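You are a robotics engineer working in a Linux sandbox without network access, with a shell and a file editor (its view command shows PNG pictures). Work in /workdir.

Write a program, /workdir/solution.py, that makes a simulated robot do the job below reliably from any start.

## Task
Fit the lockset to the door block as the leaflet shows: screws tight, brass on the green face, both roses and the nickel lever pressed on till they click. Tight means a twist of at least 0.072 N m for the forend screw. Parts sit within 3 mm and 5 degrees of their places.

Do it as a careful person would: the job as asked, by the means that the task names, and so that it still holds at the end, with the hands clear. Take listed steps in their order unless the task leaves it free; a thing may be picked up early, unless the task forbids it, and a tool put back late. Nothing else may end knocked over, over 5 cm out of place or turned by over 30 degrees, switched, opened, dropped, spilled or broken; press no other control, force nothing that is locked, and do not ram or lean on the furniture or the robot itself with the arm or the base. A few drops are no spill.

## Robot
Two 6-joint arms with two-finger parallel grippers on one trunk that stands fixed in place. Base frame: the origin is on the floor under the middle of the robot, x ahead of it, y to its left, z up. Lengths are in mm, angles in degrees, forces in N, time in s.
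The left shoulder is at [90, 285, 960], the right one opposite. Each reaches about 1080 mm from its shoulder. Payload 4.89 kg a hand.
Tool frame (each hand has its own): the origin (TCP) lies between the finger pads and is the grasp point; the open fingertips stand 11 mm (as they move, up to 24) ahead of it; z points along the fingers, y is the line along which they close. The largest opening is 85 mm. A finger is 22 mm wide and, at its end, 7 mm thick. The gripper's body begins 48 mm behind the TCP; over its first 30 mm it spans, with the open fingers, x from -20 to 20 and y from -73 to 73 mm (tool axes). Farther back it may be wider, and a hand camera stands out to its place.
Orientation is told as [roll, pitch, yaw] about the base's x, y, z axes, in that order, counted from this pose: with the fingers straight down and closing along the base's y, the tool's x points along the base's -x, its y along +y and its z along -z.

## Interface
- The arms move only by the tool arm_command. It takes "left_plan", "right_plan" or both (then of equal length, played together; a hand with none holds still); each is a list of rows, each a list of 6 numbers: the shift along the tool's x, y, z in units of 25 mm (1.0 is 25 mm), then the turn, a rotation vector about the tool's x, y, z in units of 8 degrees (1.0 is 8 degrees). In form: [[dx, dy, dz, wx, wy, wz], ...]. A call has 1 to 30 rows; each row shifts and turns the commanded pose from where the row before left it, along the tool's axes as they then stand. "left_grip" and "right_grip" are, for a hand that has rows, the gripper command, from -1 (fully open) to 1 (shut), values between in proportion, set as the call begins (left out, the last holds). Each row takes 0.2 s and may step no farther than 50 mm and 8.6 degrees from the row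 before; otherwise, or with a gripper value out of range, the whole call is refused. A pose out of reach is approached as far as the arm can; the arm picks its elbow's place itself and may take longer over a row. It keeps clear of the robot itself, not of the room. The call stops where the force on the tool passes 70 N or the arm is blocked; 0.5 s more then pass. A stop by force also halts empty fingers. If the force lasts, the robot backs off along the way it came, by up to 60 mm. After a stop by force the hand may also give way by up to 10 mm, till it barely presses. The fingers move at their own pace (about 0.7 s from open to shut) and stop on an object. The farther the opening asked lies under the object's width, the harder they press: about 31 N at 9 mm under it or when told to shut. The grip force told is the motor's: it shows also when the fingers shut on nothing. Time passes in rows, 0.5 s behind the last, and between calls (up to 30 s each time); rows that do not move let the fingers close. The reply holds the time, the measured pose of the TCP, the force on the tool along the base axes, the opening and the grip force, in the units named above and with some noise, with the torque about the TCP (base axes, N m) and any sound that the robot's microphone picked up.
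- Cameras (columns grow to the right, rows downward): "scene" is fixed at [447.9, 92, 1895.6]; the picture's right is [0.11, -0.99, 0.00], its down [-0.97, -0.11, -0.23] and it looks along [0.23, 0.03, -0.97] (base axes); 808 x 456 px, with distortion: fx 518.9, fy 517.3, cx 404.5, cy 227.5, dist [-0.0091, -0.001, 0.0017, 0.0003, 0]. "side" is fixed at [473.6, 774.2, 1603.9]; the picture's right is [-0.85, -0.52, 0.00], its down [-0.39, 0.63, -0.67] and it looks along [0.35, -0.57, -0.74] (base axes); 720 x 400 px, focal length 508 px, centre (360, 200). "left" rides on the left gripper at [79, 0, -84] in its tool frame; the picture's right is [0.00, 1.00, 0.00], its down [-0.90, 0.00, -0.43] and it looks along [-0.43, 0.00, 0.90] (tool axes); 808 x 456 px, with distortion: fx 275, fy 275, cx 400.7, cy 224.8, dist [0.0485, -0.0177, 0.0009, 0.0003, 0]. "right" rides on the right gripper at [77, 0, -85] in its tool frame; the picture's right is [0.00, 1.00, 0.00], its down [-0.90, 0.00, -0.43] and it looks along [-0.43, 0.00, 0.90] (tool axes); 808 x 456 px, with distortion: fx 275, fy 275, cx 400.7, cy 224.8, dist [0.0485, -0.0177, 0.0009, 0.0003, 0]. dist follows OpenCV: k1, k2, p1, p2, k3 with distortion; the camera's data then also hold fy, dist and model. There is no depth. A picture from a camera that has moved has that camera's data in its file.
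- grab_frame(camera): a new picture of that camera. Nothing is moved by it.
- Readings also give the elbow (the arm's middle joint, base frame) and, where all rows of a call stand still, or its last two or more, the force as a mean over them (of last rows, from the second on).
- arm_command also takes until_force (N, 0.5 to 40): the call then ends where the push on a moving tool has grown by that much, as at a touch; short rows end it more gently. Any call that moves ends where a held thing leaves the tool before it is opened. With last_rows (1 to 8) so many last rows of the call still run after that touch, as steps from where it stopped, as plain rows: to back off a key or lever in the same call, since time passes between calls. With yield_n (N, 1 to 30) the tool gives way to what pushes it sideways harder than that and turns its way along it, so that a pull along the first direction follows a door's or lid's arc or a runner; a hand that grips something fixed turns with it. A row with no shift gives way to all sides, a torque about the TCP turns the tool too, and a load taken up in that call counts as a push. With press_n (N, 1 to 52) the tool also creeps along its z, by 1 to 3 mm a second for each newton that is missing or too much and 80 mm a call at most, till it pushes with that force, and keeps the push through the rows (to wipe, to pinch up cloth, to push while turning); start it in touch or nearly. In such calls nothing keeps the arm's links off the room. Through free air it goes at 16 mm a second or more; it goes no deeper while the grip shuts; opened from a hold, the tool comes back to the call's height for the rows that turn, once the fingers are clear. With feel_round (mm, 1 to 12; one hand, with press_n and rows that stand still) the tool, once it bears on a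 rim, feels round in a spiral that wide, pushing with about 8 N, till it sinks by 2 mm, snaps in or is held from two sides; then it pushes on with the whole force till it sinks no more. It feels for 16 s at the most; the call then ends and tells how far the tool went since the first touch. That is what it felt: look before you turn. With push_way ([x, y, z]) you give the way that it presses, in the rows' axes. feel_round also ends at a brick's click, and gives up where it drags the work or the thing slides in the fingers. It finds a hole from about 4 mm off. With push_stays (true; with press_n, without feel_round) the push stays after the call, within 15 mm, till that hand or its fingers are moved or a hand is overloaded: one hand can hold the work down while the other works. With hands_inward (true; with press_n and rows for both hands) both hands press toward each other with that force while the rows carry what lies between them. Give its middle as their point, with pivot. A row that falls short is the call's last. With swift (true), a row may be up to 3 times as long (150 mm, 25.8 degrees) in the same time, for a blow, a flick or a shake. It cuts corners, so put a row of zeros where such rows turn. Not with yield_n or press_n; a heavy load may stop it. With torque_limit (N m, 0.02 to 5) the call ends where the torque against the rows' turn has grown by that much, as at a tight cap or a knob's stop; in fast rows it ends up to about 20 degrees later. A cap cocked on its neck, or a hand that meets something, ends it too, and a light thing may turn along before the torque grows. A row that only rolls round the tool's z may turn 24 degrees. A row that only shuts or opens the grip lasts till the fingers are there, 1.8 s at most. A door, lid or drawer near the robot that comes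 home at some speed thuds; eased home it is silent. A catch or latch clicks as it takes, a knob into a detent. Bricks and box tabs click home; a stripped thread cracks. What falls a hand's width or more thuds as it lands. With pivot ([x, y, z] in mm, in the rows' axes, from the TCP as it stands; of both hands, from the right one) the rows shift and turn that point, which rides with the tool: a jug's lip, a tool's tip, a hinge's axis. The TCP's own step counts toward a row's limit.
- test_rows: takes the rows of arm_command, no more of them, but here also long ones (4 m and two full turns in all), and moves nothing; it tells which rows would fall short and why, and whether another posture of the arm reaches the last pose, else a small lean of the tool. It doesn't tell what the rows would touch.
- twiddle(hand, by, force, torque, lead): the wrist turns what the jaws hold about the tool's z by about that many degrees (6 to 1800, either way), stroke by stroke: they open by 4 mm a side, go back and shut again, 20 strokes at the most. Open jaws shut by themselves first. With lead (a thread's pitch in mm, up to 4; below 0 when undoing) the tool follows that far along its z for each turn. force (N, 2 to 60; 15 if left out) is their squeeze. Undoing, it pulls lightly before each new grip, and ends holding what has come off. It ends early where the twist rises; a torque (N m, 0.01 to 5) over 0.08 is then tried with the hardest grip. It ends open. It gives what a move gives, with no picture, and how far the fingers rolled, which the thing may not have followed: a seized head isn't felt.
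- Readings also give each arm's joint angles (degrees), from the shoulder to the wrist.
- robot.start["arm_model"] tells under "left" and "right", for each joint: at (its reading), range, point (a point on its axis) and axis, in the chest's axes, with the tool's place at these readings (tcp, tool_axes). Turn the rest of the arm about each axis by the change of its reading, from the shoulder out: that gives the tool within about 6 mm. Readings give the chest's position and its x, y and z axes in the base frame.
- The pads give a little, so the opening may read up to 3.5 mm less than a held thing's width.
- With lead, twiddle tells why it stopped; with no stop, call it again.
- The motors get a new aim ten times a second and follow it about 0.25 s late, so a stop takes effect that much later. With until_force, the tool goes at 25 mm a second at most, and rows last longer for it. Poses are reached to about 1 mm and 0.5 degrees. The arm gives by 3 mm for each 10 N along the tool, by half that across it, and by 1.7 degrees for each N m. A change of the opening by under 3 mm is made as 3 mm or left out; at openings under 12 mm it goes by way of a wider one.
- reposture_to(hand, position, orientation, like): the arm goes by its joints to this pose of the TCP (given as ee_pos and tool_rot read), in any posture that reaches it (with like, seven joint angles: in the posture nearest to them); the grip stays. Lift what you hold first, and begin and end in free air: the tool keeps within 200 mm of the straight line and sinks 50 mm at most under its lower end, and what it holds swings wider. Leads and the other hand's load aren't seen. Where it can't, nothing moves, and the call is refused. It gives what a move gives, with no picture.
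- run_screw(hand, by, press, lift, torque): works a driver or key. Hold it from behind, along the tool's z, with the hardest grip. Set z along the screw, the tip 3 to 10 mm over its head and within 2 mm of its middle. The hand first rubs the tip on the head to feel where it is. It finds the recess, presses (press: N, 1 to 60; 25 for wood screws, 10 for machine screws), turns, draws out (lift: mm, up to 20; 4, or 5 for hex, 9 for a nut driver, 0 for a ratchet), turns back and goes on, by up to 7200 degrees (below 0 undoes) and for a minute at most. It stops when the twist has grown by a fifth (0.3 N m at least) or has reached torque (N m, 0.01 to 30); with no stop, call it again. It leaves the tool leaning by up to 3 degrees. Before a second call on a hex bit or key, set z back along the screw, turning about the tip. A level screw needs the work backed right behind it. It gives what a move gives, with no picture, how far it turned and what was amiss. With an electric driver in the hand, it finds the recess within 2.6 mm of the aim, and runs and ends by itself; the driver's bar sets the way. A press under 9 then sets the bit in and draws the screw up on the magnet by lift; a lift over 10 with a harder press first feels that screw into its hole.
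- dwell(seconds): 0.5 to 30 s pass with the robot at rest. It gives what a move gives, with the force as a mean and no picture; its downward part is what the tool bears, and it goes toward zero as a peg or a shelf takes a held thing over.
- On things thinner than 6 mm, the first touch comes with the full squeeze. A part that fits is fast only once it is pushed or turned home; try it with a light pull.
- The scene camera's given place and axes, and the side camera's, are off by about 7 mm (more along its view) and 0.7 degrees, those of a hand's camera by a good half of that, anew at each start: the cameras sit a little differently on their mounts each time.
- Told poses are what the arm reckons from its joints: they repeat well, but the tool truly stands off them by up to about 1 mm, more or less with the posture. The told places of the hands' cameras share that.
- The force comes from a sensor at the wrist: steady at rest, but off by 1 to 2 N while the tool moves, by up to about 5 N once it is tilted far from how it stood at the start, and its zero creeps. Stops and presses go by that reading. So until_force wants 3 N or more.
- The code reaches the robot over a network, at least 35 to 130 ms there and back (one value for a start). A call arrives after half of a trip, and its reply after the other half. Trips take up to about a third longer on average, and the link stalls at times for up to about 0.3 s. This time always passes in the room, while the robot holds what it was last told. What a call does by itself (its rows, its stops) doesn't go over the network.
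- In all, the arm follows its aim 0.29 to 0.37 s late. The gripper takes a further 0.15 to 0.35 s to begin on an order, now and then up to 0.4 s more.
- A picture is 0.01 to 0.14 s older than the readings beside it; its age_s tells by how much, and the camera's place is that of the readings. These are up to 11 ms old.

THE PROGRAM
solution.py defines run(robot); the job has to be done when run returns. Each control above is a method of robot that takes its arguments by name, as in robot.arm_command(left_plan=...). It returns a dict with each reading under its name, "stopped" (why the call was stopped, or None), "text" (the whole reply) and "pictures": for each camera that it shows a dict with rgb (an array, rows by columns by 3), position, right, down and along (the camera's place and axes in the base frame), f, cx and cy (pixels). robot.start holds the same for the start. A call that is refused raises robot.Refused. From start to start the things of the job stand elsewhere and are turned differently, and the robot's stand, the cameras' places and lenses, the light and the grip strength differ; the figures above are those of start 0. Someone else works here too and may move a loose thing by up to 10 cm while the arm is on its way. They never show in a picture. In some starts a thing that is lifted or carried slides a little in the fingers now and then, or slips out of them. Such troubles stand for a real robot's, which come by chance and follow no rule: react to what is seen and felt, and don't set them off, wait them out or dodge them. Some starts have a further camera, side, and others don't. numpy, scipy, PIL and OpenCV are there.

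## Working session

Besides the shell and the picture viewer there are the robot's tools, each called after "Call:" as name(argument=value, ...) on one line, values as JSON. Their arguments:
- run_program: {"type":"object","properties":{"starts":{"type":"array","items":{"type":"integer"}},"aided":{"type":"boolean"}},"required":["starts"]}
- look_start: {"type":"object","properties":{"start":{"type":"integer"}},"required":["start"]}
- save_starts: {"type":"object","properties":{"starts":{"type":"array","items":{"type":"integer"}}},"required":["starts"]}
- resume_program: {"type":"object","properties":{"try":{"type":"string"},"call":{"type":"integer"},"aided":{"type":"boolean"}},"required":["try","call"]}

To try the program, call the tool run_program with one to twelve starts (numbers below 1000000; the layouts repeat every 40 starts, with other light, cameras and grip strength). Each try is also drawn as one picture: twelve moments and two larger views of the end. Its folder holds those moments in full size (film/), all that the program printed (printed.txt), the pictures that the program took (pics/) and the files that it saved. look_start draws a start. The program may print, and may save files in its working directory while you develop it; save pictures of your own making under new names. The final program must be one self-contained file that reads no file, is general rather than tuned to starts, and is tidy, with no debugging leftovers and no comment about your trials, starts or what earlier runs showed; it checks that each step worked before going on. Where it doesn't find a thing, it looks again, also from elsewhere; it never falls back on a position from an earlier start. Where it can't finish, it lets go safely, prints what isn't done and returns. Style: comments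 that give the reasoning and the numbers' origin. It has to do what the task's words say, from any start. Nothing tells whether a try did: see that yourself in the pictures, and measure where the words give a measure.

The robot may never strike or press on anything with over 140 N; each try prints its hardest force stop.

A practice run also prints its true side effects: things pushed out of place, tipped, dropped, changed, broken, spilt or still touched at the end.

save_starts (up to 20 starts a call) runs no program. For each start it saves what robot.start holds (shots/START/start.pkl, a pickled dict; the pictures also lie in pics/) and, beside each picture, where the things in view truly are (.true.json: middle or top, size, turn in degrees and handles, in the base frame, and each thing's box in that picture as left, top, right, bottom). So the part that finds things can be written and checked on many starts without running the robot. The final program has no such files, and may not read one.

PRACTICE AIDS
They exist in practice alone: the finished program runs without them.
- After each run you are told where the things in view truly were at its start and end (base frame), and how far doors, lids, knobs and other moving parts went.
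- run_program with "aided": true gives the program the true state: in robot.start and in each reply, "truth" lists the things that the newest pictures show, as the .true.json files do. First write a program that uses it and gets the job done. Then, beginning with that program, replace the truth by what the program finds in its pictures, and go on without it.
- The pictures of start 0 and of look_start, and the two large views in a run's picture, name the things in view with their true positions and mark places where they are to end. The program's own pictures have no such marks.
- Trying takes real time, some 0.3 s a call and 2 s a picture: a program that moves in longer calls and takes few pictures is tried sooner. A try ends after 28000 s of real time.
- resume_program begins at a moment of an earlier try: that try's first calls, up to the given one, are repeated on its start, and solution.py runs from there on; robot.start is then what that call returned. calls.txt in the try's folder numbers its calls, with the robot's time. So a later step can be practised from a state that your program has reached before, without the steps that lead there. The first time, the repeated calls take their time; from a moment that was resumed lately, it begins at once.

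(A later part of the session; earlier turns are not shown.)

```bash
cd /workdir; cat src/p6_eyes.py
```

```text
# ---------------------------------------------------------------------------
# Looking about.
# ---------------------------------------------------------------------------

def camera_turns():
    """Many ways to hold a camera that looks level or downward along its z."""
    turns = np.tile(np.eye(4), (4000, 1, 1))
    turns[:, :3, :3] = Rotation.random(len(turns), random_state=2).as_matrix()
    return turns[turns[:, 2, 2] < 0.1]


# The share of a shape's lines that lie on edges: from which a find is taken as it is, from
# which it is taken after a close look, and from which a thing known to be there is measured.
SURE, LIKELY, FAINTLY = 0.72, 0.5, 0.35
CAMERA_TURNS = camera_turns()
# The spots where a loose part may lie within the arms' reach, in the door's axes.
TABLE_SPOTS = np.array([(x, y, 5 - DOOR_HEIGHT) for x in range(-185, 260, 30) for y in range(-555, 560, 30)], float)
# What a fallen one may lie on: the table, the clamp's foot, the two blocks or the door; and where its middle may be.
LEDGES = (0, 11, 18, 43.6, DOOR_HEIGHT)
FALL_SPOTS = np.array([(x, y, ledge + 5 - DOOR_HEIGHT) for x in range(-194, 300, 8) for y in range(-600, 600, 8)
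                       for ledge in LEDGES], float)


def levelled(part, pose, others):
    """A free fit is off by some degrees.  Within 11 of a way to rest on something level, it is made to rest so."""
    if part.shape is SCREW:   # it looks alike however it is rolled, but its grasps come from above
        pose = frame(pose[:3, 3], pose[:3, 2], Z)
    middle = carry(pose, part.shape.middle)
    for rest, twin, ledge in itertools.product(part.rests, part.shape.twins, LEDGES):
        up = pose[:3, :3] @ (rest @ twin)[2, :3]
        drop = middle[2] - TABLE - ledge - carry(rest, part.shape.middle)[2]
        if up[2] > 0.98 and abs(drop) < 3.5:
            tip = turn(np.cross(up, Z), math.degrees(math.acos(min(up[2], 1))))
            level = shift(middle - drop * Z) @ tip @ shift(-middle) @ pose
            raised, sunk = gaps(part.shape, np.array([shift(0, 0, 3), shift(0, 0, -3)]) @ level, others)
            if raised > 0 and (sunk < 0 or not ledge):
                return level
    return pose


class Eyes(Cell):
    """The arms as bearers of cameras."""

    def __init__(self, robot):
        super().__init__(robot)
        self.pictures = []                                   # those of the first survey, while it lasts
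        self.mounts = {hand: np.eye(4) for hand in HANDS}   # from each camera's told place to its true one
        self.glare = dict.fromkeys(HANDS, 0.0)
        self.lenses = {}                                     # each camera's told place in its tool's axes
        for hand in HANDS:
            shot = robot.start["pictures"].get(hand) or self.call("grab_frame", camera=hand)["pictures"][hand]
            self.lenses[hand] = inv(self.tool(hand)) @ frame(shot["position"], shot["along"], shot["right"])

    def arm(self, hand):
        return arm_solids(hand, self.joints(hand), self.tool(hand), self.opening(hand))

    def snap(self, hand):
        shot = self.call("grab_frame", camera=hand)["pictures"][hand]
        picture = Picture(hand, shot, self.arm("left") + self.arm("right"))
        picture.pose = picture.told @ self.mounts[hand]
        self.glare[hand] += (picture.glare - self.glare[hand]) / 3
        self.pictures = self.pictures[-29:] + [picture] if self.unknown else []
        return picture

    def look(self, hands, points, distance, way=-Z, unlike=(), across=(), but=None):
        """Take a picture of these points with one of these hands.

        It is taken from about this far, as nearly along way and at right angles to the ways
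        in across as can be, and from another side than the pictures in unlike.  but is the
        part that the points lie on.
        """
        views = []
        for hand in hands:
            other, opening = OTHER[hand], self.opening(hand) if self.held(hand) else 85
            farther = np.repeat([1, 1.3, 1.7], len(CAMERA_TURNS))
            aims = np.tile(CAMERA_TURNS, (3, 1, 1))
            aims[:, :3, 3] = points.mean(0) - aims[:, :3, 2] * distance * farther[:, None]
            cameras = aims @ turn(X, -11)   # the fingers stand in the picture's lower part
            tools = cameras @ inv(self.lenses[hand])
            joints = joints_for(hand, tools)
            worth = (aims[:, :3, 2] @ way - sum((aims[:, :3, 2] @ v) ** 2 for v in across) - 0.5 * np.log(farther)
                     - 0.5 * self.glare[hand] - np.nan_to_num(np.abs(joints - self.joints(hand)) @ JOINT_COST) / 2500)
            for picture in unlike:
                alike = aims[:, :3, 2] @ unit(points.mean(0) - picture.pose[:3, 3])
                worth -= 0.4 * np.exp(8 * (alike - 1)) + 0.06 * cameras[:, :3, 0] @ picture.pose[:3, 0] / len(unlike)
            order = [k for k in np.argsort(-worth) if leeway(joints[k]) > 8][:400]
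            if not order:
                continue
            busy = self.busy(other)
            space = Space(hand, self.riding(hand, opening), self.solids(), self.bulk(other) if busy else None)
            others = self.things(but) + (self.arm(other) if busy else [])
            for k in np.array(order)[space.clearance(joints[order]) > 15][:60]:
                local = carry(inv(cameras[k]), points)
                seen = (np.abs(local[:, :2]) < local[:, 2:] * (1.3, 0.75)).all(1) & ~hidden(
                    points, cameras[k][:3, 3], others + [s.at(tools[k]) for s in hand_solids(opening)])
                views.append((worth[k] + 1.5 * seen.mean(), hand, tools[k], opening))
        for _, hand, tool, opening in sorted(views, key=lambda view: -view[0])[:4]:
            try:
                self.park(OTHER[hand])
                self.move(hand, tool, None if self.held(hand) else opening)
            except NoWay:
                if np.any(np.greater(apart(self.tool(hand), tool), (20, 10))):   # a view need not be reached exactly
                    continue
            return self.snap(hand)
        raise NoWay("no camera can be brought to a place with a view")

    def explore(self, pictures, tried, near=None):
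        """Look at the spot of the table that these pictures show worst, and that is not among tried.

        Spots near the given place come first, or else those near the door.
        """
        spots, others = carry(self.door, TABLE_SPOTS), self.things()
        far = np.abs(TABLE_SPOTS[:, 1]) / 2000 if near is None else np.linalg.norm((spots - near)[:, :2], axis=1) / 500
        shown = np.where(Solids(others).distance(spots) < 12, np.inf, far)
        for picture in pictures:
            eye = picture.pose[:3, 3]
            seen = picture.project(spots)[1] & ~hidden(spots, eye, others + picture.robot_solids)
            shown += seen * sharpness(eye[2] - TABLE, ((spots - eye) ** 2).sum(1)) * (1 - 0.8 * picture.glare)
        for spot in tried:
            shown += 0.7 * (np.linalg.norm(spots - spot, axis=1) < 120)
        tried.append(spots[shown.argmin()])
        around = (np.linalg.norm(spots - tried[-1], axis=1) < 130) & (shown < shown.min() + 0.4)
        pictures.append(self.look(HANDS, spots[around], 400))

    def find_door(self):
        """Look down on the table from high up, and from further places until the door is seen."""
        for count, (hand, y) in enumerate((("left", 200), ("right", -80), ("left", 480), ("right", -350),
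                                           ("left", -50), ("right", 200))):
            self.move(hand, frame((620, y, 1140), -Z, -X) @ turn(Y, -12), 85)
            self.snap(hand)
            if count:
                overhead = Overhead(self.pictures, shift(420, -600, TABLE), (800, 1400), [])
                fits = [fit(DOOR, pose @ turn(Z, half), [picture], (8, 8, 5, 0.7, 0.7, 3))
                        for pose in overhead.search(DOOR, shift(0, 0, DOOR_HEIGHT), 3) for half in (0, 180)
                        for picture in best_views(DOOR, pose, self.pictures, [], 2)]
                best = max(fits, key=lambda seen: seen.share * min(seen.count, 300))
                if best.share > 0.7 and best.count > 250:
                    return frame((*best.pose[:2, 3], TABLE + DOOR_HEIGHT), Z, best.pose[:3, 0])
        raise Trouble("the door block is not to be seen")

    def survey(self):
        """Find the door, calibrate the cameras on it, and take pictures of all the table."""
        self.door = self.find_door()
        points = carry(self.door, [(x, y, z) for x in (-125, 0, 125) for y in (-25, 25) for z in (2, -110)])
        for hand in HANDS:
            taken = []
            for distance in (300, 380, 300, 380):
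                taken.append(self.look([hand], points, distance, unlike=taken))
        for _ in range(2):
            self.door, self.mounts = calibrate(self.pictures, self.door)
        pictures, tried = list(self.pictures), []
        for _ in range(6):
            self.explore(pictures, tried)
        self.take_stock(pictures, tried)
        self.unknown = 0

    def take_stock(self, pictures, tried):
        """Find all things whose places are not known, taking more pictures while one is missing.

        The large ones come first, so that their edges are not taken for those of small ones.
        """
        for part in self.furniture + sorted(self.parts, key=lambda part: -part.shape.radius):
            doubtful = []
            for more, least in ((0, SURE), (2, SURE - 0.08), (3, LIKELY + 0.05), (3, LIKELY), (2, LIKELY - 0.08)):
                if self.where(part) is None:
                    for _ in range(more):
                        self.explore(pictures, tried, part.lost_at)
                    self.seek(part, pictures, doubtful)
                    best = max(doubtful, key=part.credit, default=None)
                    enough = min(least, LIKELY) if part.lost_at is None else least
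                    if part.pose is None and best and part.credit(best) > enough:
                        part.pose = best.pose
            if part.shape is TOOL_BLOCK and all(tall.pose is not None for tall in self.furniture[:2]):
                self.unknown = min(self.unknown, 110)   # the lock in its block is the tallest of the rest

    def seek(self, part, pictures, doubtful):
        """Seek a thing in these pictures, and look closer at what may be it.  What stays in doubt joins doubtful."""
        lock, block = self.parts[0], self.furniture[2]
        patch, yaws = (self.door @ TABLE_CORNER, TABLE_SIZE), (0, 360)
        if part.shape is LEAFLET:
            patch, yaws = (self.door @ LEAFLET_PATCH[0], LEAFLET_PATCH[1]), (-35, 35)
        if part in (lock, block) and self.where(lock) is None:
            for seen in candidates(LOADED_BLOCK, block.rests, pictures, self.things(but=block), patch)[:1]:
                if seen.share > SURE:
                    block.pose, lock.pose = seen.pose, seen.pose @ LOCK_IN_BLOCK
                    return
        others, fallen = self.things(), part in self.parts and part.lost_at is not None
        found = candidates(part.shape, part.rests, pictures, others, patch, part.brass, yaws)[:3]
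        if fallen:
            strays, spots = self.strays(part, pictures), carry(self.door, FALL_SPOTS)
            gap = Solids(strays.others).distance(spots)
            spots = spots[(gap > 1) & (np.minimum(gap, spots[:, 2] - TABLE) < 5 + 0.3 * part.shape.radius)]
            odds = np.exp(-np.linalg.norm((spots - part.lost_at)[:, :2], axis=1) / 1000)
            found += self.leaning(part, strays, [strays.search(part.shape, spot)
                                                 for spot in strays.heaps(spots, odds, 0.7 * part.shape.radius, 8)])
        looks = 0
        for seen in sorted(found, key=part.credit, reverse=True):
            if looks == 3 or any(part.same(seen.pose, other.pose) and other.share > seen.share - 0.1
                                 for other in doubtful):
                continue
            if part in self.parts and (fallen or seen.share < SURE):
                close, looks = [], looks + 1
                for _ in range(2):
                    with contextlib.suppress(NoWay):
                        close.append(self.look_at(part, seen.pose, close))
                pictures += close
                seen = self.remeasure(part, seen.pose, close)
            if part.credit(seen) > SURE:
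                part.pose = seen.pose
                return
            doubtful.append(seen)

    def strays(self, part, pictures):
        """The edges in these pictures that nothing but this part accounts for."""
        plain, busy = [(DOOR, self.door)], [FLOOR.at(self.door)]
        for other in self.parts + self.furniture:
            if other is not part and self.where(other) is not None:
                if other in self.furniture[2:] or (other.fitted and other.shape is LOCK):
                    plain.append((other.shape, other.pose))
                else:
                    busy += other.shape.at(self.where(other))
        return Strays(pictures, plain, busy)

    @staticmethod
    def leaning(part, strays, fits):
        """Those of these free fits that can be of a fallen part.  With the freedom to lean, any fit gains some 0.04."""
        return [seen._replace(pose=levelled(part, seen.pose, strays.others), share=seen.share - 0.04) for seen in fits
                if seen.share > FAINTLY and gaps(part.shape, seen.pose[None], strays.others)[0] > -4
                and of_colour(part.brass, part.shape, seen.pose, strays.pictures, strays.others)]

    def remeasure(self, part, pose, pictures):
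        """The best fit of a part near this pose in close pictures."""
        if not pictures:
            return Fit(pose, 0.0, 0, None)
        others, middle, reach = self.things(but=part), carry(pose, part.shape.middle), 20 + part.shape.radius
        patch = shift(*middle[:2] - reach, TABLE), (2 * reach, 2 * reach)
        fits = candidates(part.shape, part.rests, pictures, others, patch, part.brass)
        if part.lost_at is None:
            fits.append(fit_lying(part.shape, pose, pictures, others))
        else:
            strays = self.strays(part, pictures)
            fits += self.leaning(part, strays, [strays.search(part.shape, middle),
                                                fit_free(part.shape, pose, pictures, others)])
        return max(fits, key=lambda seen: seen.share, default=Fit(pose, 0.0, 0, None))

    def look_at(self, part, pose, unlike=(), **options):
        points = carry(pose, part.shape.balls[::1 + len(part.shape.balls) // 20, :3])
        return self.look([hand for hand in HANDS if not self.busy(hand)], points, 160 + 1.2 * part.shape.radius,
                         unlike=unlike, but=part, **options)

    def refit(self, part, pictures):
        """Fit a lying thing anew.  If it is not plainly where it was, someone may have moved it by up to 10 cm."""
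        others = self.things(but=part)
        seen = fit_lying(part.shape, part.pose, pictures, others, 3.0)
        if seen.share < SURE:
            reach = 110 + part.shape.radius
            patch = shift(*carry(part.pose, part.shape.middle)[:2] - reach, TABLE), (2 * reach, 2 * reach)
            for elsewhere in candidates(part.shape, part.rests, pictures, others, patch, part.brass):
                # The few lines of a thing that is mostly hidden would lie well on any edge.
                if elsewhere.share > max(seen.share + 0.12, LIKELY) and any(
                        in_sight(part.shape, elsewhere.pose, picture, others) > 0.5 for picture in pictures):
                    return elsewhere
        return seen

    def review(self, pictures, but=None):
        """Note it if these pictures show a loose thing plainly elsewhere than it was thought to be."""
        for part in self.furniture[1:] + self.parts:
            if part is not but and part.pose is not None and not part.fitted:
                middle = carry(part.pose, part.shape.middle)
                if any(p.project(middle[None])[1][0] and np.linalg.norm(p.pose[:3, 3] - middle) < 400
                       for p in pictures):
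                    seen = self.refit(part, pictures)
                    if seen.share > SURE and np.linalg.norm(carry(seen.pose, part.shape.middle) - middle) > 8:
                        part.pose = seen.pose

    def find(self, part):
        """Seek a missing thing: round the place where it was lost, then all over the table."""
        pictures = []
        if part.lost_at is not None:
            points = np.c_[part.lost_at[:2] + 90 * np.r_[CORNERS, [[0, 0]]], np.full(5, TABLE + 5)]
            for _ in range(3):
                pictures.append(self.look(HANDS, points, 330, unlike=pictures))
            self.review(pictures)
        self.take_stock(pictures, [])
        if part.pose is None:
            raise Trouble(f"the {part.name} is nowhere to be seen")

    def register(self, picture, part):
        """Put a picture right by what it shows of the door round a part's place.  Returns the correction.

        That takes out what the arm misjudges of its own pose, and what is left of the camera's error.
        """
        fitted = [other for other in self.parts if other.fitted and other is not part]
        pieces = [(DOOR, np.eye(4))] + [(other.shape, inv(self.door) @ other.pose) for other in fitted]
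        solids, marks = [], []
        for shape, pose in pieces:
            cover = Solids(shape.at(pose))
            marks = [m for m in marks if cover.distance(m.pose[None, :3, 3])[0] > 0.3]
            marks += [m.at(pose) for m in shape.marks]
            solids += shape.at(pose)
        others = self.things(but=DOOR) + (part.shape.at(part.pose) if part.fitted else [])
        seen = fit(Shape(solids, marks), self.door, [picture], (1.5, 1.5, 1.5, 0.3, 0.3, 0.3),
                   others, self.door @ part.home)
        correction = self.door @ inv(seen.pose) if seen.share > LIKELY and seen.count > 60 else np.eye(4)
        picture.pose = correction @ picture.pose
        picture.robot_solids = [s.at(correction) for s in picture.robot_solids]
        return correction

    def gauge(self, part, pictures, correction=np.eye(4)):
        """Measure how a part really lies in its hand, whose pose is off by correction.  Returns whether it was seen.

        The flat pads let it slide between them and turn about their closing line, but little else.
        """
        tool, others = correction @ self.tool(part.hand), self.things(but=part)
        pose, pads = tool @ inv(part.grasp.pose), tool @ shift(0, 0, fingertip(part.grasp.width) - 6)
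        seen = fit(part.shape, pose, pictures, (1.5, 0.7, 1.5, 1, 2.5, 1), others, pads)
        for swing in (0, 25, -25, 50, -50, 75, -75):
            if seen.share < (LIKELY if swing else SURE - 0.1):
                farther = fit(part.shape, pads @ turn(Y, swing) @ inv(pads) @ pose, pictures,
                              (5, 1, 5, 3, 12, 3), others, pads)
                seen = farther if farther.share > max(seen.share + 0.1, LIKELY * bool(swing)) else seen
        if seen.share > FAINTLY:
            step = step_of(inv(pose) @ seen.pose)
            step[5] *= part.shape not in (ROSE, SCREW)   # how a round part is turned cannot be seen
            part.grasp = part.grasp.but(inv(pose @ pose_of(step)) @ tool)
        return seen.share > FAINTLY

    def inspect(self, part):
        """How far a part in the door is from home, seen from two sides; None if it is not there."""
        home = self.door @ part.home
        pose = part.pose if part.fitted else home
        pictures = []
        for _ in range(2):
            pictures.append(self.look_at(part, pose, pictures, way=-0.5 * unit(Z + home[:3, 2]),
                                         across=[0.75 * home[:3, 2]]))
            self.register(pictures[-1], part)
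        others = self.things(but=part)
        outs = [carry(inv(home), pose[:3, 3])[2]] if part.fitted else np.arange(0, part.stroke - 4, 10)
        seen = max((fit(part.shape, home @ shift(0, 0, out), pictures, (0.6, 0.6, 4, 0.7, 0.7, 0.7), others)
                    for out in outs), key=lambda seen: seen.share)
        if seen.share < (FAINTLY if part.fitted else SURE):
            return None
        out = carry(inv(home), seen.pose[:3, 3])[2]
        part.pose, part.fitted = home @ shift(0, 0, out), True
        return out

    def twist(self, lever, hand):
        """By how many degrees a lever in the door is turned, as far as this hand sees that from where it is."""
        picture = self.snap(hand)
        self.register(picture, lever)
        seen = fit(lever.shape, lever.pose, [picture], (0.4, 0.4, 1, 0.3, 0.3, 3), self.things(but=lever))
        return np.clip(step_of(inv(lever.pose) @ seen.pose)[5], -6, 6) * (seen.share > LIKELY and seen.count > 50)
```

```bash
cd /workdir; cat src/p7_job.py | head -300
```

```text
# ---------------------------------------------------------------------------
# The job.
# ---------------------------------------------------------------------------

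# Where a part catches on a rim, the aim is tried again this far off, in case of a steady error.
NUDGES = [(0, 0), (0, 0), (0.7, 0), (-0.7, 0), (0, 0.7), (0, -0.7)]
SNAP_FORCE = 36.0    # the roses snap at about 20 N and the nickel lever at 27 N
HELD_FORCE = 24.0    # what a part can be pushed with before it slides between the pads
SCREW_TORQUE = 0.09  # the 0.072 N m asked for, plus twice the noise of the wrist's sensor
SCREW_LIMIT = 0.18   # a twist that the thread bears without harm
SCREW_LEAD = 0.8     # the head sinks by 5 mm in a good six turns
STROKE = 64.0        # degrees, in eight rows
SCREW_CLEAR = 22.0   # from a seated head, the fingertips are then clear of the bolts
HEAD_HEIGHT = 3.5    # a seated head over the door; the pads slip off its dome unless they reach 2.6 mm down
ROUND_HEAD = 14.0    # the opening in which the fingers go round a head
OFF_DOOR = 32.0      # opened so far, the fingertips have swung up by 0.9 mm


def stroke_about(head, lean):
    """The tool's poses in one clockwise stroke, with the shut fingertips on the screw's head whose axes these are.

    A longer stroke would bring a finger to the deadbolt.  The more the hand leans about its closing
    line, the nearer the head is to the pads' lower corner, where they reach farthest down its side.
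    """
    leaning = turn(Y, -lean) @ shift(-min(2 * lean, 9), 0, -fingertip(0))
    return np.array([head @ turn(Z, angle) @ leaning for angle in np.linspace(-STROKE / 2, STROKE / 2, 9)])


def lowest(tool):
    """The height of the lowest corner of the fingertips as they go round a head."""
    return carry(tool, np.c_[CORNERS * (11, ROUND_HEAD / 2 + 7), np.full(4, fingertip(ROUND_HEAD))])[:, 2].min()


@contextlib.contextmanager
def trying(grasp):
    """A grasp that leads to trouble becomes less likely to be chosen again."""
    try:
        yield
    except Trouble:
        grasp.cost += 3
        raise


class Fitter(Eyes):
    """The steps of the job.  Each raises Trouble if it did not work, and can then be tried again."""

    def close_on(self, hand, part, grasp):
        """From just behind a grasp, go in and shut the fingers; come back if that goes amiss."""
        start, tool = self.tool(hand), self.where(part) @ grasp.pose
        self.straight(hand, tool @ shift(0, 0, 10 - BACK))
        if part.shape is SCREW:
            # The pads must reach within a millimetre of the table, so they feel for it.
            self.settle(hand, tool @ shift(0, 0, -8), until_force=6)
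            if self.straight(hand, shift(0, 0, -3) @ tool, 2, until_force=4):
                self.straight(hand, shift(0, 0, 0.5) @ self.tool(hand))
        else:
            self.straight(hand, tool, 5, until_force=7, still=2)
        if apart(self.tool(hand), tool)[0] < 3.5:
            least = 1.5 if part.shape is SCREW and not grasp.fits else grasp.width - 3.5
            if least < self.grip(hand, 0) < grasp.width + 3:
                return
            self.grip(hand, grasp.opening)
        self.straight(hand, start)
        raise Trouble(f"the {hand} hand got no proper hold of the {part.name}")

    def let_go(self, hand, grasp):
        self.grip(hand, grasp.opening)
        self.straight(hand, self.tool(hand) @ shift(0, 0, -BACK))

    def take(self, part, hand, grasp, pose):
        """Take hold of a lying thing.  Returns False if the last look shows it moved, so that a new plan is needed."""
        self.park(OTHER[hand])
        self.move(hand, pose @ grasp.pose @ shift(0, 0, -BACK), grasp.opening)
        part.pose, pictures = pose, [self.snap(hand)]
        self.review(pictures, but=part)
        seen = self.refit(part, pictures)
        if seen.share < FAINTLY:
            part.misses.append(pose)
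            part.lose(pose)
            return False
        part.pose = seen.pose
        distance, angle = apart(pose @ grasp.pose, seen.pose @ grasp.pose)
        if distance > 5 or angle > 8:
            return False
        try:
            self.close_on(hand, part, grasp)
        except Trouble:
            part.misses.append(pose)
            part.lose(pose)
            raise
        part.pose, part.hand, part.grasp, part.misses = None, hand, grasp.but(grasp.pose), []
        return True

    def pick_up(self, part, hand, grasp, pose):
        with trying(grasp):
            taken = self.take(part, hand, grasp, pose)
        if taken:
            self.straight(hand, shift(0, 0, grasp.lift) @ self.tool(hand), 12)

    def put(self, part, pose):
        """Lower a held thing to the table at this pose, and let go of it."""
        hand, grasp = part.hand, part.grasp
        self.straight(hand, shift(0, 0, -3) @ pose @ grasp.pose, 4, until_force=4)
        part.pose, part.hand = shift(*(self.where(part) - pose)[:2, 3], 0) @ pose, None
        self.let_go(hand, grasp)

    def lay_down(self, part, regrasp=True):
        """Lay a held part on a free spot; for a regrasp, on one from which it can be taken well."""
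        poses = self.places(part)
        if regrasp:
            # Such a spot may lie far off, where the other hand can reach it, so the search widens until there are some.
            worths = {}
            for k in [*range(len(poses))[:12], *self.rng.permutation(len(poses))[:60]]:
                if len(worths) < 12 or np.isfinite([*worths.values()]).sum() < 3:
                    worths[k] = self.chain(part, poses[k])[0]
            poses = [poses[k] for k in sorted(worths, key=lambda k: -worths[k])]
        with contextlib.suppress(NoWay):
            self.park(OTHER[part.hand])
        for pose in poses[:12]:
            try:
                self.move(part.hand, shift(0, 0, 22) @ pose @ part.grasp.pose)
            except NoWay:
                continue
            return self.put(part, pose)
        raise Trouble(f"there is no place to lay the {part.name} down")

    def hand_over(self, part, taker, grasp, pose):
        giver = part.hand
        self.move(giver, pose @ part.grasp.pose)
        self.gauge(part, [self.snap(giver)])
        if self.agree(part.grasp, grasp):
            self.move(taker, self.where(part) @ grasp.pose @ shift(0, 0, -BACK), grasp.opening)
            self.gauge(part, [self.snap(giver), self.snap(taker)])
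            self.close_on(taker, part, grasp)
            given, part.hand, part.grasp = part.grasp, taker, grasp.but(grasp.pose)
            self.let_go(giver, given)

    def stayed(self, part):
        """Whether a part that was lost at its hole has stayed in it."""
        if part.lost_at is None or np.linalg.norm(
                carry(inv(self.door @ part.home), part.lost_at)[:2] - part.shape.middle[:2]) > 15:
            return False
        if part.shape is not SCREW:
            return self.inspect(part) is not None
        out = self.feel_head(*self.over_screw(part))
        if out > 7:   # one that lies across the hole comes to 5 mm
            part.pose, part.fitted = self.door @ part.home @ shift(0, 0, out), True
        return part.fitted

    def fetch(self, part):
        """Get a part into a hand, so held that it can be put home."""
        for _ in range(12):
            if self.where(part) is None and not self.stayed(part):
                self.find(part)
            if part.fitted:
                return
            chain = self.chain(part)[1]
            if not part.hand:
                step = chain[0] if chain else self.any_pick(part)
                if step:
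                    self.pick_up(part, *step)
                else:
                    self.make_room(part)
            elif not chain:
                self.lay_down(part)
            elif len(chain) > 1:
                with trying(chain[1][1]):
                    self.hand_over(part, *chain[1])
            else:
                return
        raise Trouble(f"the {part.name} could not be taken in a way that lets it be fitted")

    def any_pick(self, part):
        """The best way to take a part at all, to lay it down where there is more room; if need be, with less berth."""
        for less in (0, 3):
            solids = [s.grown(-less) for s in self.solids(but=part)]
            picks = self.picks(part, part.grasps + part.nips, part.pose, solids)
            if picks:
                hand, grasp = max(picks, key=lambda pick: min(picks[pick][0], 14) - pick[1].cost)
                return hand, grasp, picks[hand, grasp][1]
        return None

    def make_room(self, part):
        """Slide aside the block that keeps the hands from a part."""
        for block in self.furniture[2:0:-1]:
            if block.pose is not None:
                with contextlib.suppress(NoWay):
                    return self.slide(block, *self.room_for(part, block))
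        part.lose(part.pose)
        raise Trouble(f"no hand can get at the {part.name}")

    def present(self, part):
        """Bring a held part before its hole.  Returns the twin of its home that the arm gets to best."""
        ease = self.fit_ease(part.hand, part, part.grasp, self.solids(but=part))
        if ease.max() <= 0:
            raise NoWay(f"the {part.name} is not so held that it can be put home")
        homes = self.homes(part)
        home = homes[np.argmax(ease - [apart(home, self.where(part))[1] / 20 for home in homes])]
        self.move(part.hand, home @ shift(0, 0, part.stroke + AHEAD) @ part.grasp.pose)
        return home

    def aim(self, part):
        """Measure a held part against the door, seen from both hands.  Returns its home as its own arm reckons it."""
        hand, balls = part.hand, part.shape.balls
        lead = balls[balls[:, 2] - balls[:, 3] < (balls[:, 2] - balls[:, 3]).min() + 3, :3]
        points = np.r_[lead[::1 + len(lead) // 12], balls[::1 + len(balls) // 6, :3]]
        home = self.present(part)
        for _ in range(3):
            # One camera cannot tell how far away a thing is, so the other hand's looks from the side.
            thought = self.where(part)
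            sight = unit(carry(thought, points).mean(0) - (self.tool(hand) @ self.lenses[hand])[:3, 3])
            try:
                pictures = [self.look([OTHER[hand]], carry(thought, points), 150, -0.3 * Z,
                                      across=[1.2 * sight, 0.9 * home[:3, 2]], but=part)]
            except NoWay:
                pictures = []
            pictures.append(self.snap(hand))
            correction = [self.register(picture, part) for picture in pictures][-1]
            if not self.gauge(part, pictures, correction):
                raise Trouble(f"the {part.name} cannot be made out in the hand")
            distance, angle = apart(thought, self.where(part))
            self.park(OTHER[hand])
            home = self.present(part)
            if distance < 4 and angle < 4:
                break
        return inv(correction) @ home

    def push(self, part, home, force):
        """Push a held part along its way home, with this force at most.  Returns how far from home it stays."""
        # The arm gives by 0.3 mm a newton.  A screw only has to stand in its hole: it sinks on by itself.
        end = part.short if part.shape is SCREW else -1 - 0.3 * force
        way = carry(inv(home), self.where(part)[:3, 3])[2] - end
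        self.straight(part.hand, shift(-way * home[:3, 2]) @ self.tool(part.hand), 4, until_force=force)
        return carry(inv(home), self.where(part)[:3, 3])[2]

    def insert(self, part):
        """Put a held part into its hole, and let go of it there."""
        hand, snaps, screw = part.hand, self.snaps, part.shape is SCREW
        enough = part.short + (5 if screw else 2)
        for nudge in NUDGES:
            self.stop_backing()
            home = self.aim(part) @ shift(*nudge, 0)
            self.back(part)
            if self.backing:
                # It snaps on at whatever angle it has to the spindle, which the backing hand has turned a little.
                home = home @ turn(Z, -self.twist(self.parts[6], self.backing))
            tip = inv(part.grasp.pose) @ shift(0, 0, -24) if screw else None
            self.settle(hand, home @ shift(0, 0, part.stroke) @ part.grasp.pose, tip, until_force=6)
            out = self.push(part, home, 4 if screw else 8)
            # A screw would only tip over between the pads.  The others often come free as the hand gives way
            # after a stop.  Only if they don't are they felt in, since that wrenches at a part that is home.
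            for _ in range(0 if screw else 4):
                if out > enough:
                    before, out = out, self.push(part, home, 10)
                    if out > max(before - 1.5, enough):
                        self.press(hand, -home[:3, 2], 12, 4, feel_round=3)
                        out = self.push(part, home, 8)
                    if out > before - 1.5:
                        break
            if out < enough:
                break
            self.straight(hand, shift(home[:3, 2] * (part.stroke + AHEAD - out)) @ self.tool(hand), 10)
        else:
            raise Trouble(f"the {part.name} does not go in")
        if not screw:
            self.push(part, home, HELD_FORCE if part.short else 14)
            part.fast |= self.snaps > snaps
        part.pose = self.door @ part.home @ shift(0, 0, 0 if part.fast else part.short)
        part.hand, part.fitted = None, True
        self.let_go(hand, part.grasp)

    def press_on(self, part, hand, force, **options):
        """Press a fitted part toward the door with the fingertips."""
        ease, touch, opening = self.presses(part, hand)
        if ease <= 0:
            raise NoWay(f"the {hand} hand cannot get at the {part.name} to press it")
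        home = self.door @ part.home
        out = home[:3, 2]
        self.move(hand, shift(part.pose[:3, 3] - home[:3, 3] + 18 * out) @ touch, opening)
        self.straight(hand, shift(-4 * out) @ touch, 3, until_force=7)
        self.press(hand, -out, force, **options)

    def draw_back(self, hand, part):
        # A press leaves the commanded pose up to 18 mm deeper than the tool, so the first move falls short.
        away = shift(22 * part.pose[:3, 2]) @ self.tool(hand)
        for _ in range(2):
            self.straight(hand, away)

    def back(self, part):
        """The brass lever sits loose, and must be held against the nickel lever's push."""
        if part.shape is NICKEL_LEVER and not self.backing:
            hand = OTHER[part.fitters[0]]
            self.press_on(self.parts[6], hand, SNAP_FORCE + 4, push_stays=True)
            self.backing = hand

    def stop_backing(self):
        hand, self.backing = self.backing, None
        if hand:
```

```bash
cd /workdir; cat src/p7_job.py | tail -n +301
```

```text
            self.draw_back(hand, self.parts[6])

    def press_home(self, part):
        """Press a fitted part home, and listen for its snap."""
        self.back(part)
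        hand = max(part.fitters, key=lambda hand: self.presses(part, hand)[0])
        self.park(OTHER[hand])
        snaps = self.snaps
        self.press_on(part, hand, SNAP_FORCE if part.short else 15)
        part.fast |= self.snaps > snaps
        self.draw_back(hand, part)

    def over_screw(self, screw):
        """Bring a hand over a screw's hole.  Returns the hand, and its stroke about the seated head.

        The fingers close across the door, which keeps them off the bolts.  At the end of its reach
        the hand leans toward its shoulder instead.
        """
        top, along = (self.door @ screw.home)[:3, 3], self.door[:3, 0]
        for lean in np.arange(0, 12, 0.5):
            ways = []
            for hand in HANDS:
                inward = (ARM_BASE * (1, -1 if hand == "left" else 1, 1) - top) * (X + Y)
                stroke = stroke_about(frame(top, -Z, inward if lean else along * (along @ inward)), lean)
                ways.append((leeway(joints_for(hand, shift(0, 0, SCREW_CLEAR) @ stroke)).min(), hand, stroke))
            ease, hand, stroke = max(ways, key=lambda way: way[0])
            if ease > 0:
                self.park(OTHER[hand])
                self.move(hand, shift(0, 0, SCREW_CLEAR) @ stroke[-1], 30)
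                error = carry(self.register(self.snap(hand), screw), top) - top
                return hand, shift(*-error[:2], TABLE + DOOR_HEIGHT - self.door[2, 3]) @ stroke
        raise NoWay(f"the {screw.name} is out of reach")

    def feel(self, hand, seat, opening, depth):
        """Lower the fingertips over a screw's hole until they touch something, by so much below seat at most."""
        self.grip(hand, opening)
        self.settle(hand, shift(0, 0, 12) @ seat, until_force=5)
        self.straight(hand, shift(0, 0, -depth) @ seat, 2, until_force=4)

    def feel_head(self, hand, stroke):
        """Returns how high a screw's head stands over its seat: -4 on the bare forend."""
        self.feel(hand, stroke[-1], 0, 4)
        out = (self.tool(hand) - stroke[-1])[2, 3]
        self.straight(hand, shift(0, 0, SCREW_CLEAR) @ stroke[-1])
        return out

    def feel_door(self, hand, stroke):
        """Returns the height of the door's edge beside a screw, and leaves the open fingers round its head.

        Touch tells heights better than pictures do, so the stroke is put right by it.
        """
        self.feel(hand, stroke[-1], ROUND_HEAD, HEAD_HEIGHT + 3)
        self.play(hand, [shift(0, 0, -1) @ self.tool(hand)], still=2)   # after the touch, the hand has given way
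        door = lowest(self.tool(hand))
        found = abs(door - TABLE - DOOR_HEIGHT) < 2.3
        self.straight(hand, shift(0, 0, 4 if found else SCREW_CLEAR) @ self.tool(hand))
        if not found:
            raise Trouble("the fingers do not get down round the screw's head")
        stroke[:, 2, 3] += door + HEAD_HEIGHT - lowest(stroke[-1])
        return door

    def hover(self, hand, pose, low, high):
        """Bring the tool over a pose, with its fingertips between two heights.

        A move of under a millimetre is left out or overdone, so it gets there in hops.
        """
        pose = shift(0, 0, (low + high) / 2 - lowest(pose)) @ pose
        for _ in range(10):
            tool = self.tool(hand)
            if low < lowest(tool) < high and np.linalg.norm((tool - pose)[:2, 3]) < 0.7 and apart(tool, pose)[1] < 1:
                break
            goal = line(tool, pose, 5)[2]
            self.play(hand, [shift(0, 0, 3) @ goal, goal], still=2)

    def centre(self, hand, stroke, at):
        """Move a stroke toward where the pinched head has drawn the tool from its pose with this index."""
        closing = stroke[at, :3, 1] * (X + Y)
        stroke[:, :3, 3] += 0.7 * closing * (closing @ (self.tool(hand) - stroke[at])[:3, 3])

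    def ratchet(self, hand, stroke, margin, count, torque, out=0.0):
        """Turn a screw between the fingers, in so many strokes at most.  Returns whether the twist rose so high.

        The fingertips must not rub on the door.  They keep a margin over it, and more while the head
        still stands out.  A mere roll keeps the tool's height, and wide open fingers keep clear between
        the strokes.  A leaning hand has no room for that beside the latch, and is lifted to turn back.
        """
        door, stopped = self.feel_door(hand, stroke), None
        opening, lift = (OFF_DOOR, np.eye(4)) if np.allclose(stroke[0, :3, 2], -Z) else (ROUND_HEAD, shift(0, 0, 3))
        for done in range(count):
            self.grip(hand, opening)
            if self.play(hand, [*lift @ stroke[::-1], stroke[0]], start=stroke[-1], until_force=15):
                break
            spare = max(out - 1.5 - SCREW_LEAD * done * STROKE / 360, 0)
            self.hover(hand, stroke[0], door + margin - 0.2, door + margin + 0.2 + spare)
            if not 7 < self.grip(hand, 0) < 11:
                break
            self.centre(hand, stroke, 0)
            stopped = self.play(hand, stroke[1:], start=stroke[0], torque_limit=torque)
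            if stopped:
                break
            if self.opening(hand) > 7:
                self.centre(hand, stroke, -1)
        stiff = "torque" in str(stopped) and self.opening(hand) > 7
        self.grip(hand, ROUND_HEAD)
        self.straight(hand, shift(0, 0, SCREW_CLEAR) @ self.tool(hand))
        return stiff

    def tighten(self, screw):
        """Run a screw in between the fingers until its head is down, and go on until its twist is felt to be enough."""
        hand, stroke = self.over_screw(screw)
        out = self.feel_head(hand, stroke)
        for margin in (0.5, 0.45, 0.35, 0.25, 0.2):
            if out > 1.3:
                self.ratchet(hand, stroke, margin, math.ceil(out / SCREW_LEAD * 360 / STROKE), SCREW_TORQUE, out)
                out = self.feel_head(hand, stroke)
            if -2 < out <= 1.3 and not screw.fast:
                # The pads slip at little more than the twist asked for, but each stroke gains a little even so.
                # After many such strokes, half the margin will do for a weak grip.
                self.ratchet(hand, stroke, margin, 16, SCREW_LIMIT)
                screw.fast = self.ratchet(hand, stroke, margin, 3, SCREW_TORQUE - 0.009 * (margin < 0.4))
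                out = self.feel_head(hand, stroke)
        screw.pose = self.door @ screw.home @ shift(0, 0, 0 if screw.fast else out)
        if out <= -2:
            screw.lose(screw.pose)
        if not screw.fast:
            raise Trouble(f"the {screw.name} " + ("does not get tight" if screw.fitted else "is not in its hole"))

    def fasten(self, part):
        """Get a part that sits in the door home and fast, and see that it is."""
        out, most = 0, 2.3 if part in self.parts[6:] else 1.5   # the levers have 1.5 mm of play between them
        for tries in range(4):
            if out > most or not part.fast:
                self.press_home(part)
            self.stop_backing()
            out = self.inspect(part)
            if out is None:
                part.lose(part.pose)
                raise Trouble(f"the {part.name} has not stayed in the door")
            # What is home and does not snap under three full presses has snapped before.
            part.fast |= tries > 1 and out < most - 0.5
            if part.fast and out < most:
                return
        raise Trouble(f"the {part.name} does not go home")

    def locate(self, thing):
        if thing.pose is not None:
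            seen = self.refit(thing, [self.look_at(thing, thing.pose)])
            thing.pose = seen.pose
            if seen.share < LIKELY:
                thing.lose(seen.pose)
        if thing.pose is None:
            self.find(thing)

    def slide(self, thing, goals, cost):
        """Slide a thing over the table to one of these poses, barely lifted."""
        hand, grasp, twin, goal = self.shove(thing, goals, cost / 5)
        if self.take(thing, hand, grasp, thing.pose @ twin):
            thing.was = self.where(thing) if thing.was is None else thing.was
            self.straight(hand, shift(0, 0, 1.5) @ self.tool(hand))
            self.straight(hand, shift(0, 0, 1.5) @ goal @ twin @ grasp.pose, 6, until_force=15)
            self.put(thing, shift(0, 0, -1.5) @ self.where(thing))
        self.locate(thing)

    def clear_way(self, part):
        """The brass lever's handle hangs down as it goes in, and the empty block may stand in its way."""
        block, sweep = self.furniture[2], self.sweep(part)
        if part.shape is not BRASS_LEVER or part.hand:
            return
        self.locate(block)
        for _ in range(5):
            if gaps(block.shape, block.pose[None], sweep)[0] > 3:
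                return
            goals, cost = self.near(block.pose, 160, 3000)
            free = gaps(block.shape, goals, sweep) > 7
            self.slide(block, goals[free], cost[free])
        raise Trouble(f"the {block.name} stays in the {part.name}'s way")

    def put_back(self, block):
        """Slide a block back, unless it and all that is in it are well within the 5 cm and 30 degrees allowed."""
        for _ in range(4 * (block.was is not None)):
            self.locate(block)
            was = min(block.was @ block.shape.twins, key=lambda twin: apart(block.pose, twin)[1])
            moves = [apart(a.pose, b.pose) for a, b in zip(block.shape.at(block.pose), block.shape.at(was))]
            if (np.max(moves, 0) < (40, 20)).all():
                return
            try:
                self.slide(block, *self.near(was, 36, 600))
            except NoWay:   # with no straight way back, it goes by stages
                self.slide(block, *self.near(was, 80, 600))

    def pair_screws(self):
        """The screws are alike: give each the hole that it is taken to more easily."""
        screws = self.parts[1:3]
        if all(screw.pose is not None and not screw.fitted for screw in screws):
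            worths = []
            for _ in range(2):
                worths.append(sum(max(self.chain(screw)[0], -20) for screw in screws))
                screws[0].pose, screws[1].pose = screws[1].pose, screws[0].pose
            if worths[1] > worths[0]:
                screws[0].pose, screws[1].pose = screws[1].pose, screws[0].pose

    def fit_part(self, part):
        if part is self.parts[1]:
            self.pair_screws()
        if not part.fitted:
            self.clear_way(part)
            self.fetch(part)
        if not part.fitted:
            try:
                self.insert(part)
            except Trouble:
                if part.hand:   # after a second failure in one hold, it is taken anew
                    part.grasp.fits, part.grasp.failed = not part.grasp.failed, True
                raise
        if part.shape is not SCREW:
            self.fasten(part)
        elif not part.fast:
            self.tighten(part)

    def persist(self, step, *arguments, tries=6):
        """Try a step until it works.  Returns whether it did."""
        for _ in range(tries):
            try:
                self.stop_backing()
                step(*arguments)
                return True
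            except (Trouble, ValueError, IndexError) as trouble:   # the latter where a picture gives nothing to work on
                print(f"Trouble: {trouble}.")
        return False

    def clear_hands(self):
        for hand in HANDS:
            if self.held(hand):
                self.lay_down(self.held(hand), regrasp=False)
        for hand in HANDS:
            self.park(hand)

    def work(self):
        """Do the job.  Returns the names of the parts that are not done."""
        to_do = list(self.parts)
        if self.persist(self.survey, tries=2):
            # The green face is the left one, so the left hand backs the brass lever.
            self.parts[7].fitters = ("right",)
            while to_do and self.persist(self.fit_part, to_do[0], tries=12):
                to_do.pop(0)
            self.persist(self.clear_hands, tries=3)
            for block in self.furniture:
                self.persist(self.put_back, block, tries=3)
            # Nothing but friction holds the cylinder, and the hands have been at work close by it.
            if not to_do and not self.persist(self.fit_part, self.parts[4]):
                to_do.append(self.parts[4])
        self.persist(self.clear_hands, tries=3)
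        return [part.name for part in to_do]


def run(robot):
    left = Fitter(robot).work()
    print("Not done: " + ", ".join(left) + "." if left else "The lockset is fitted.")
```

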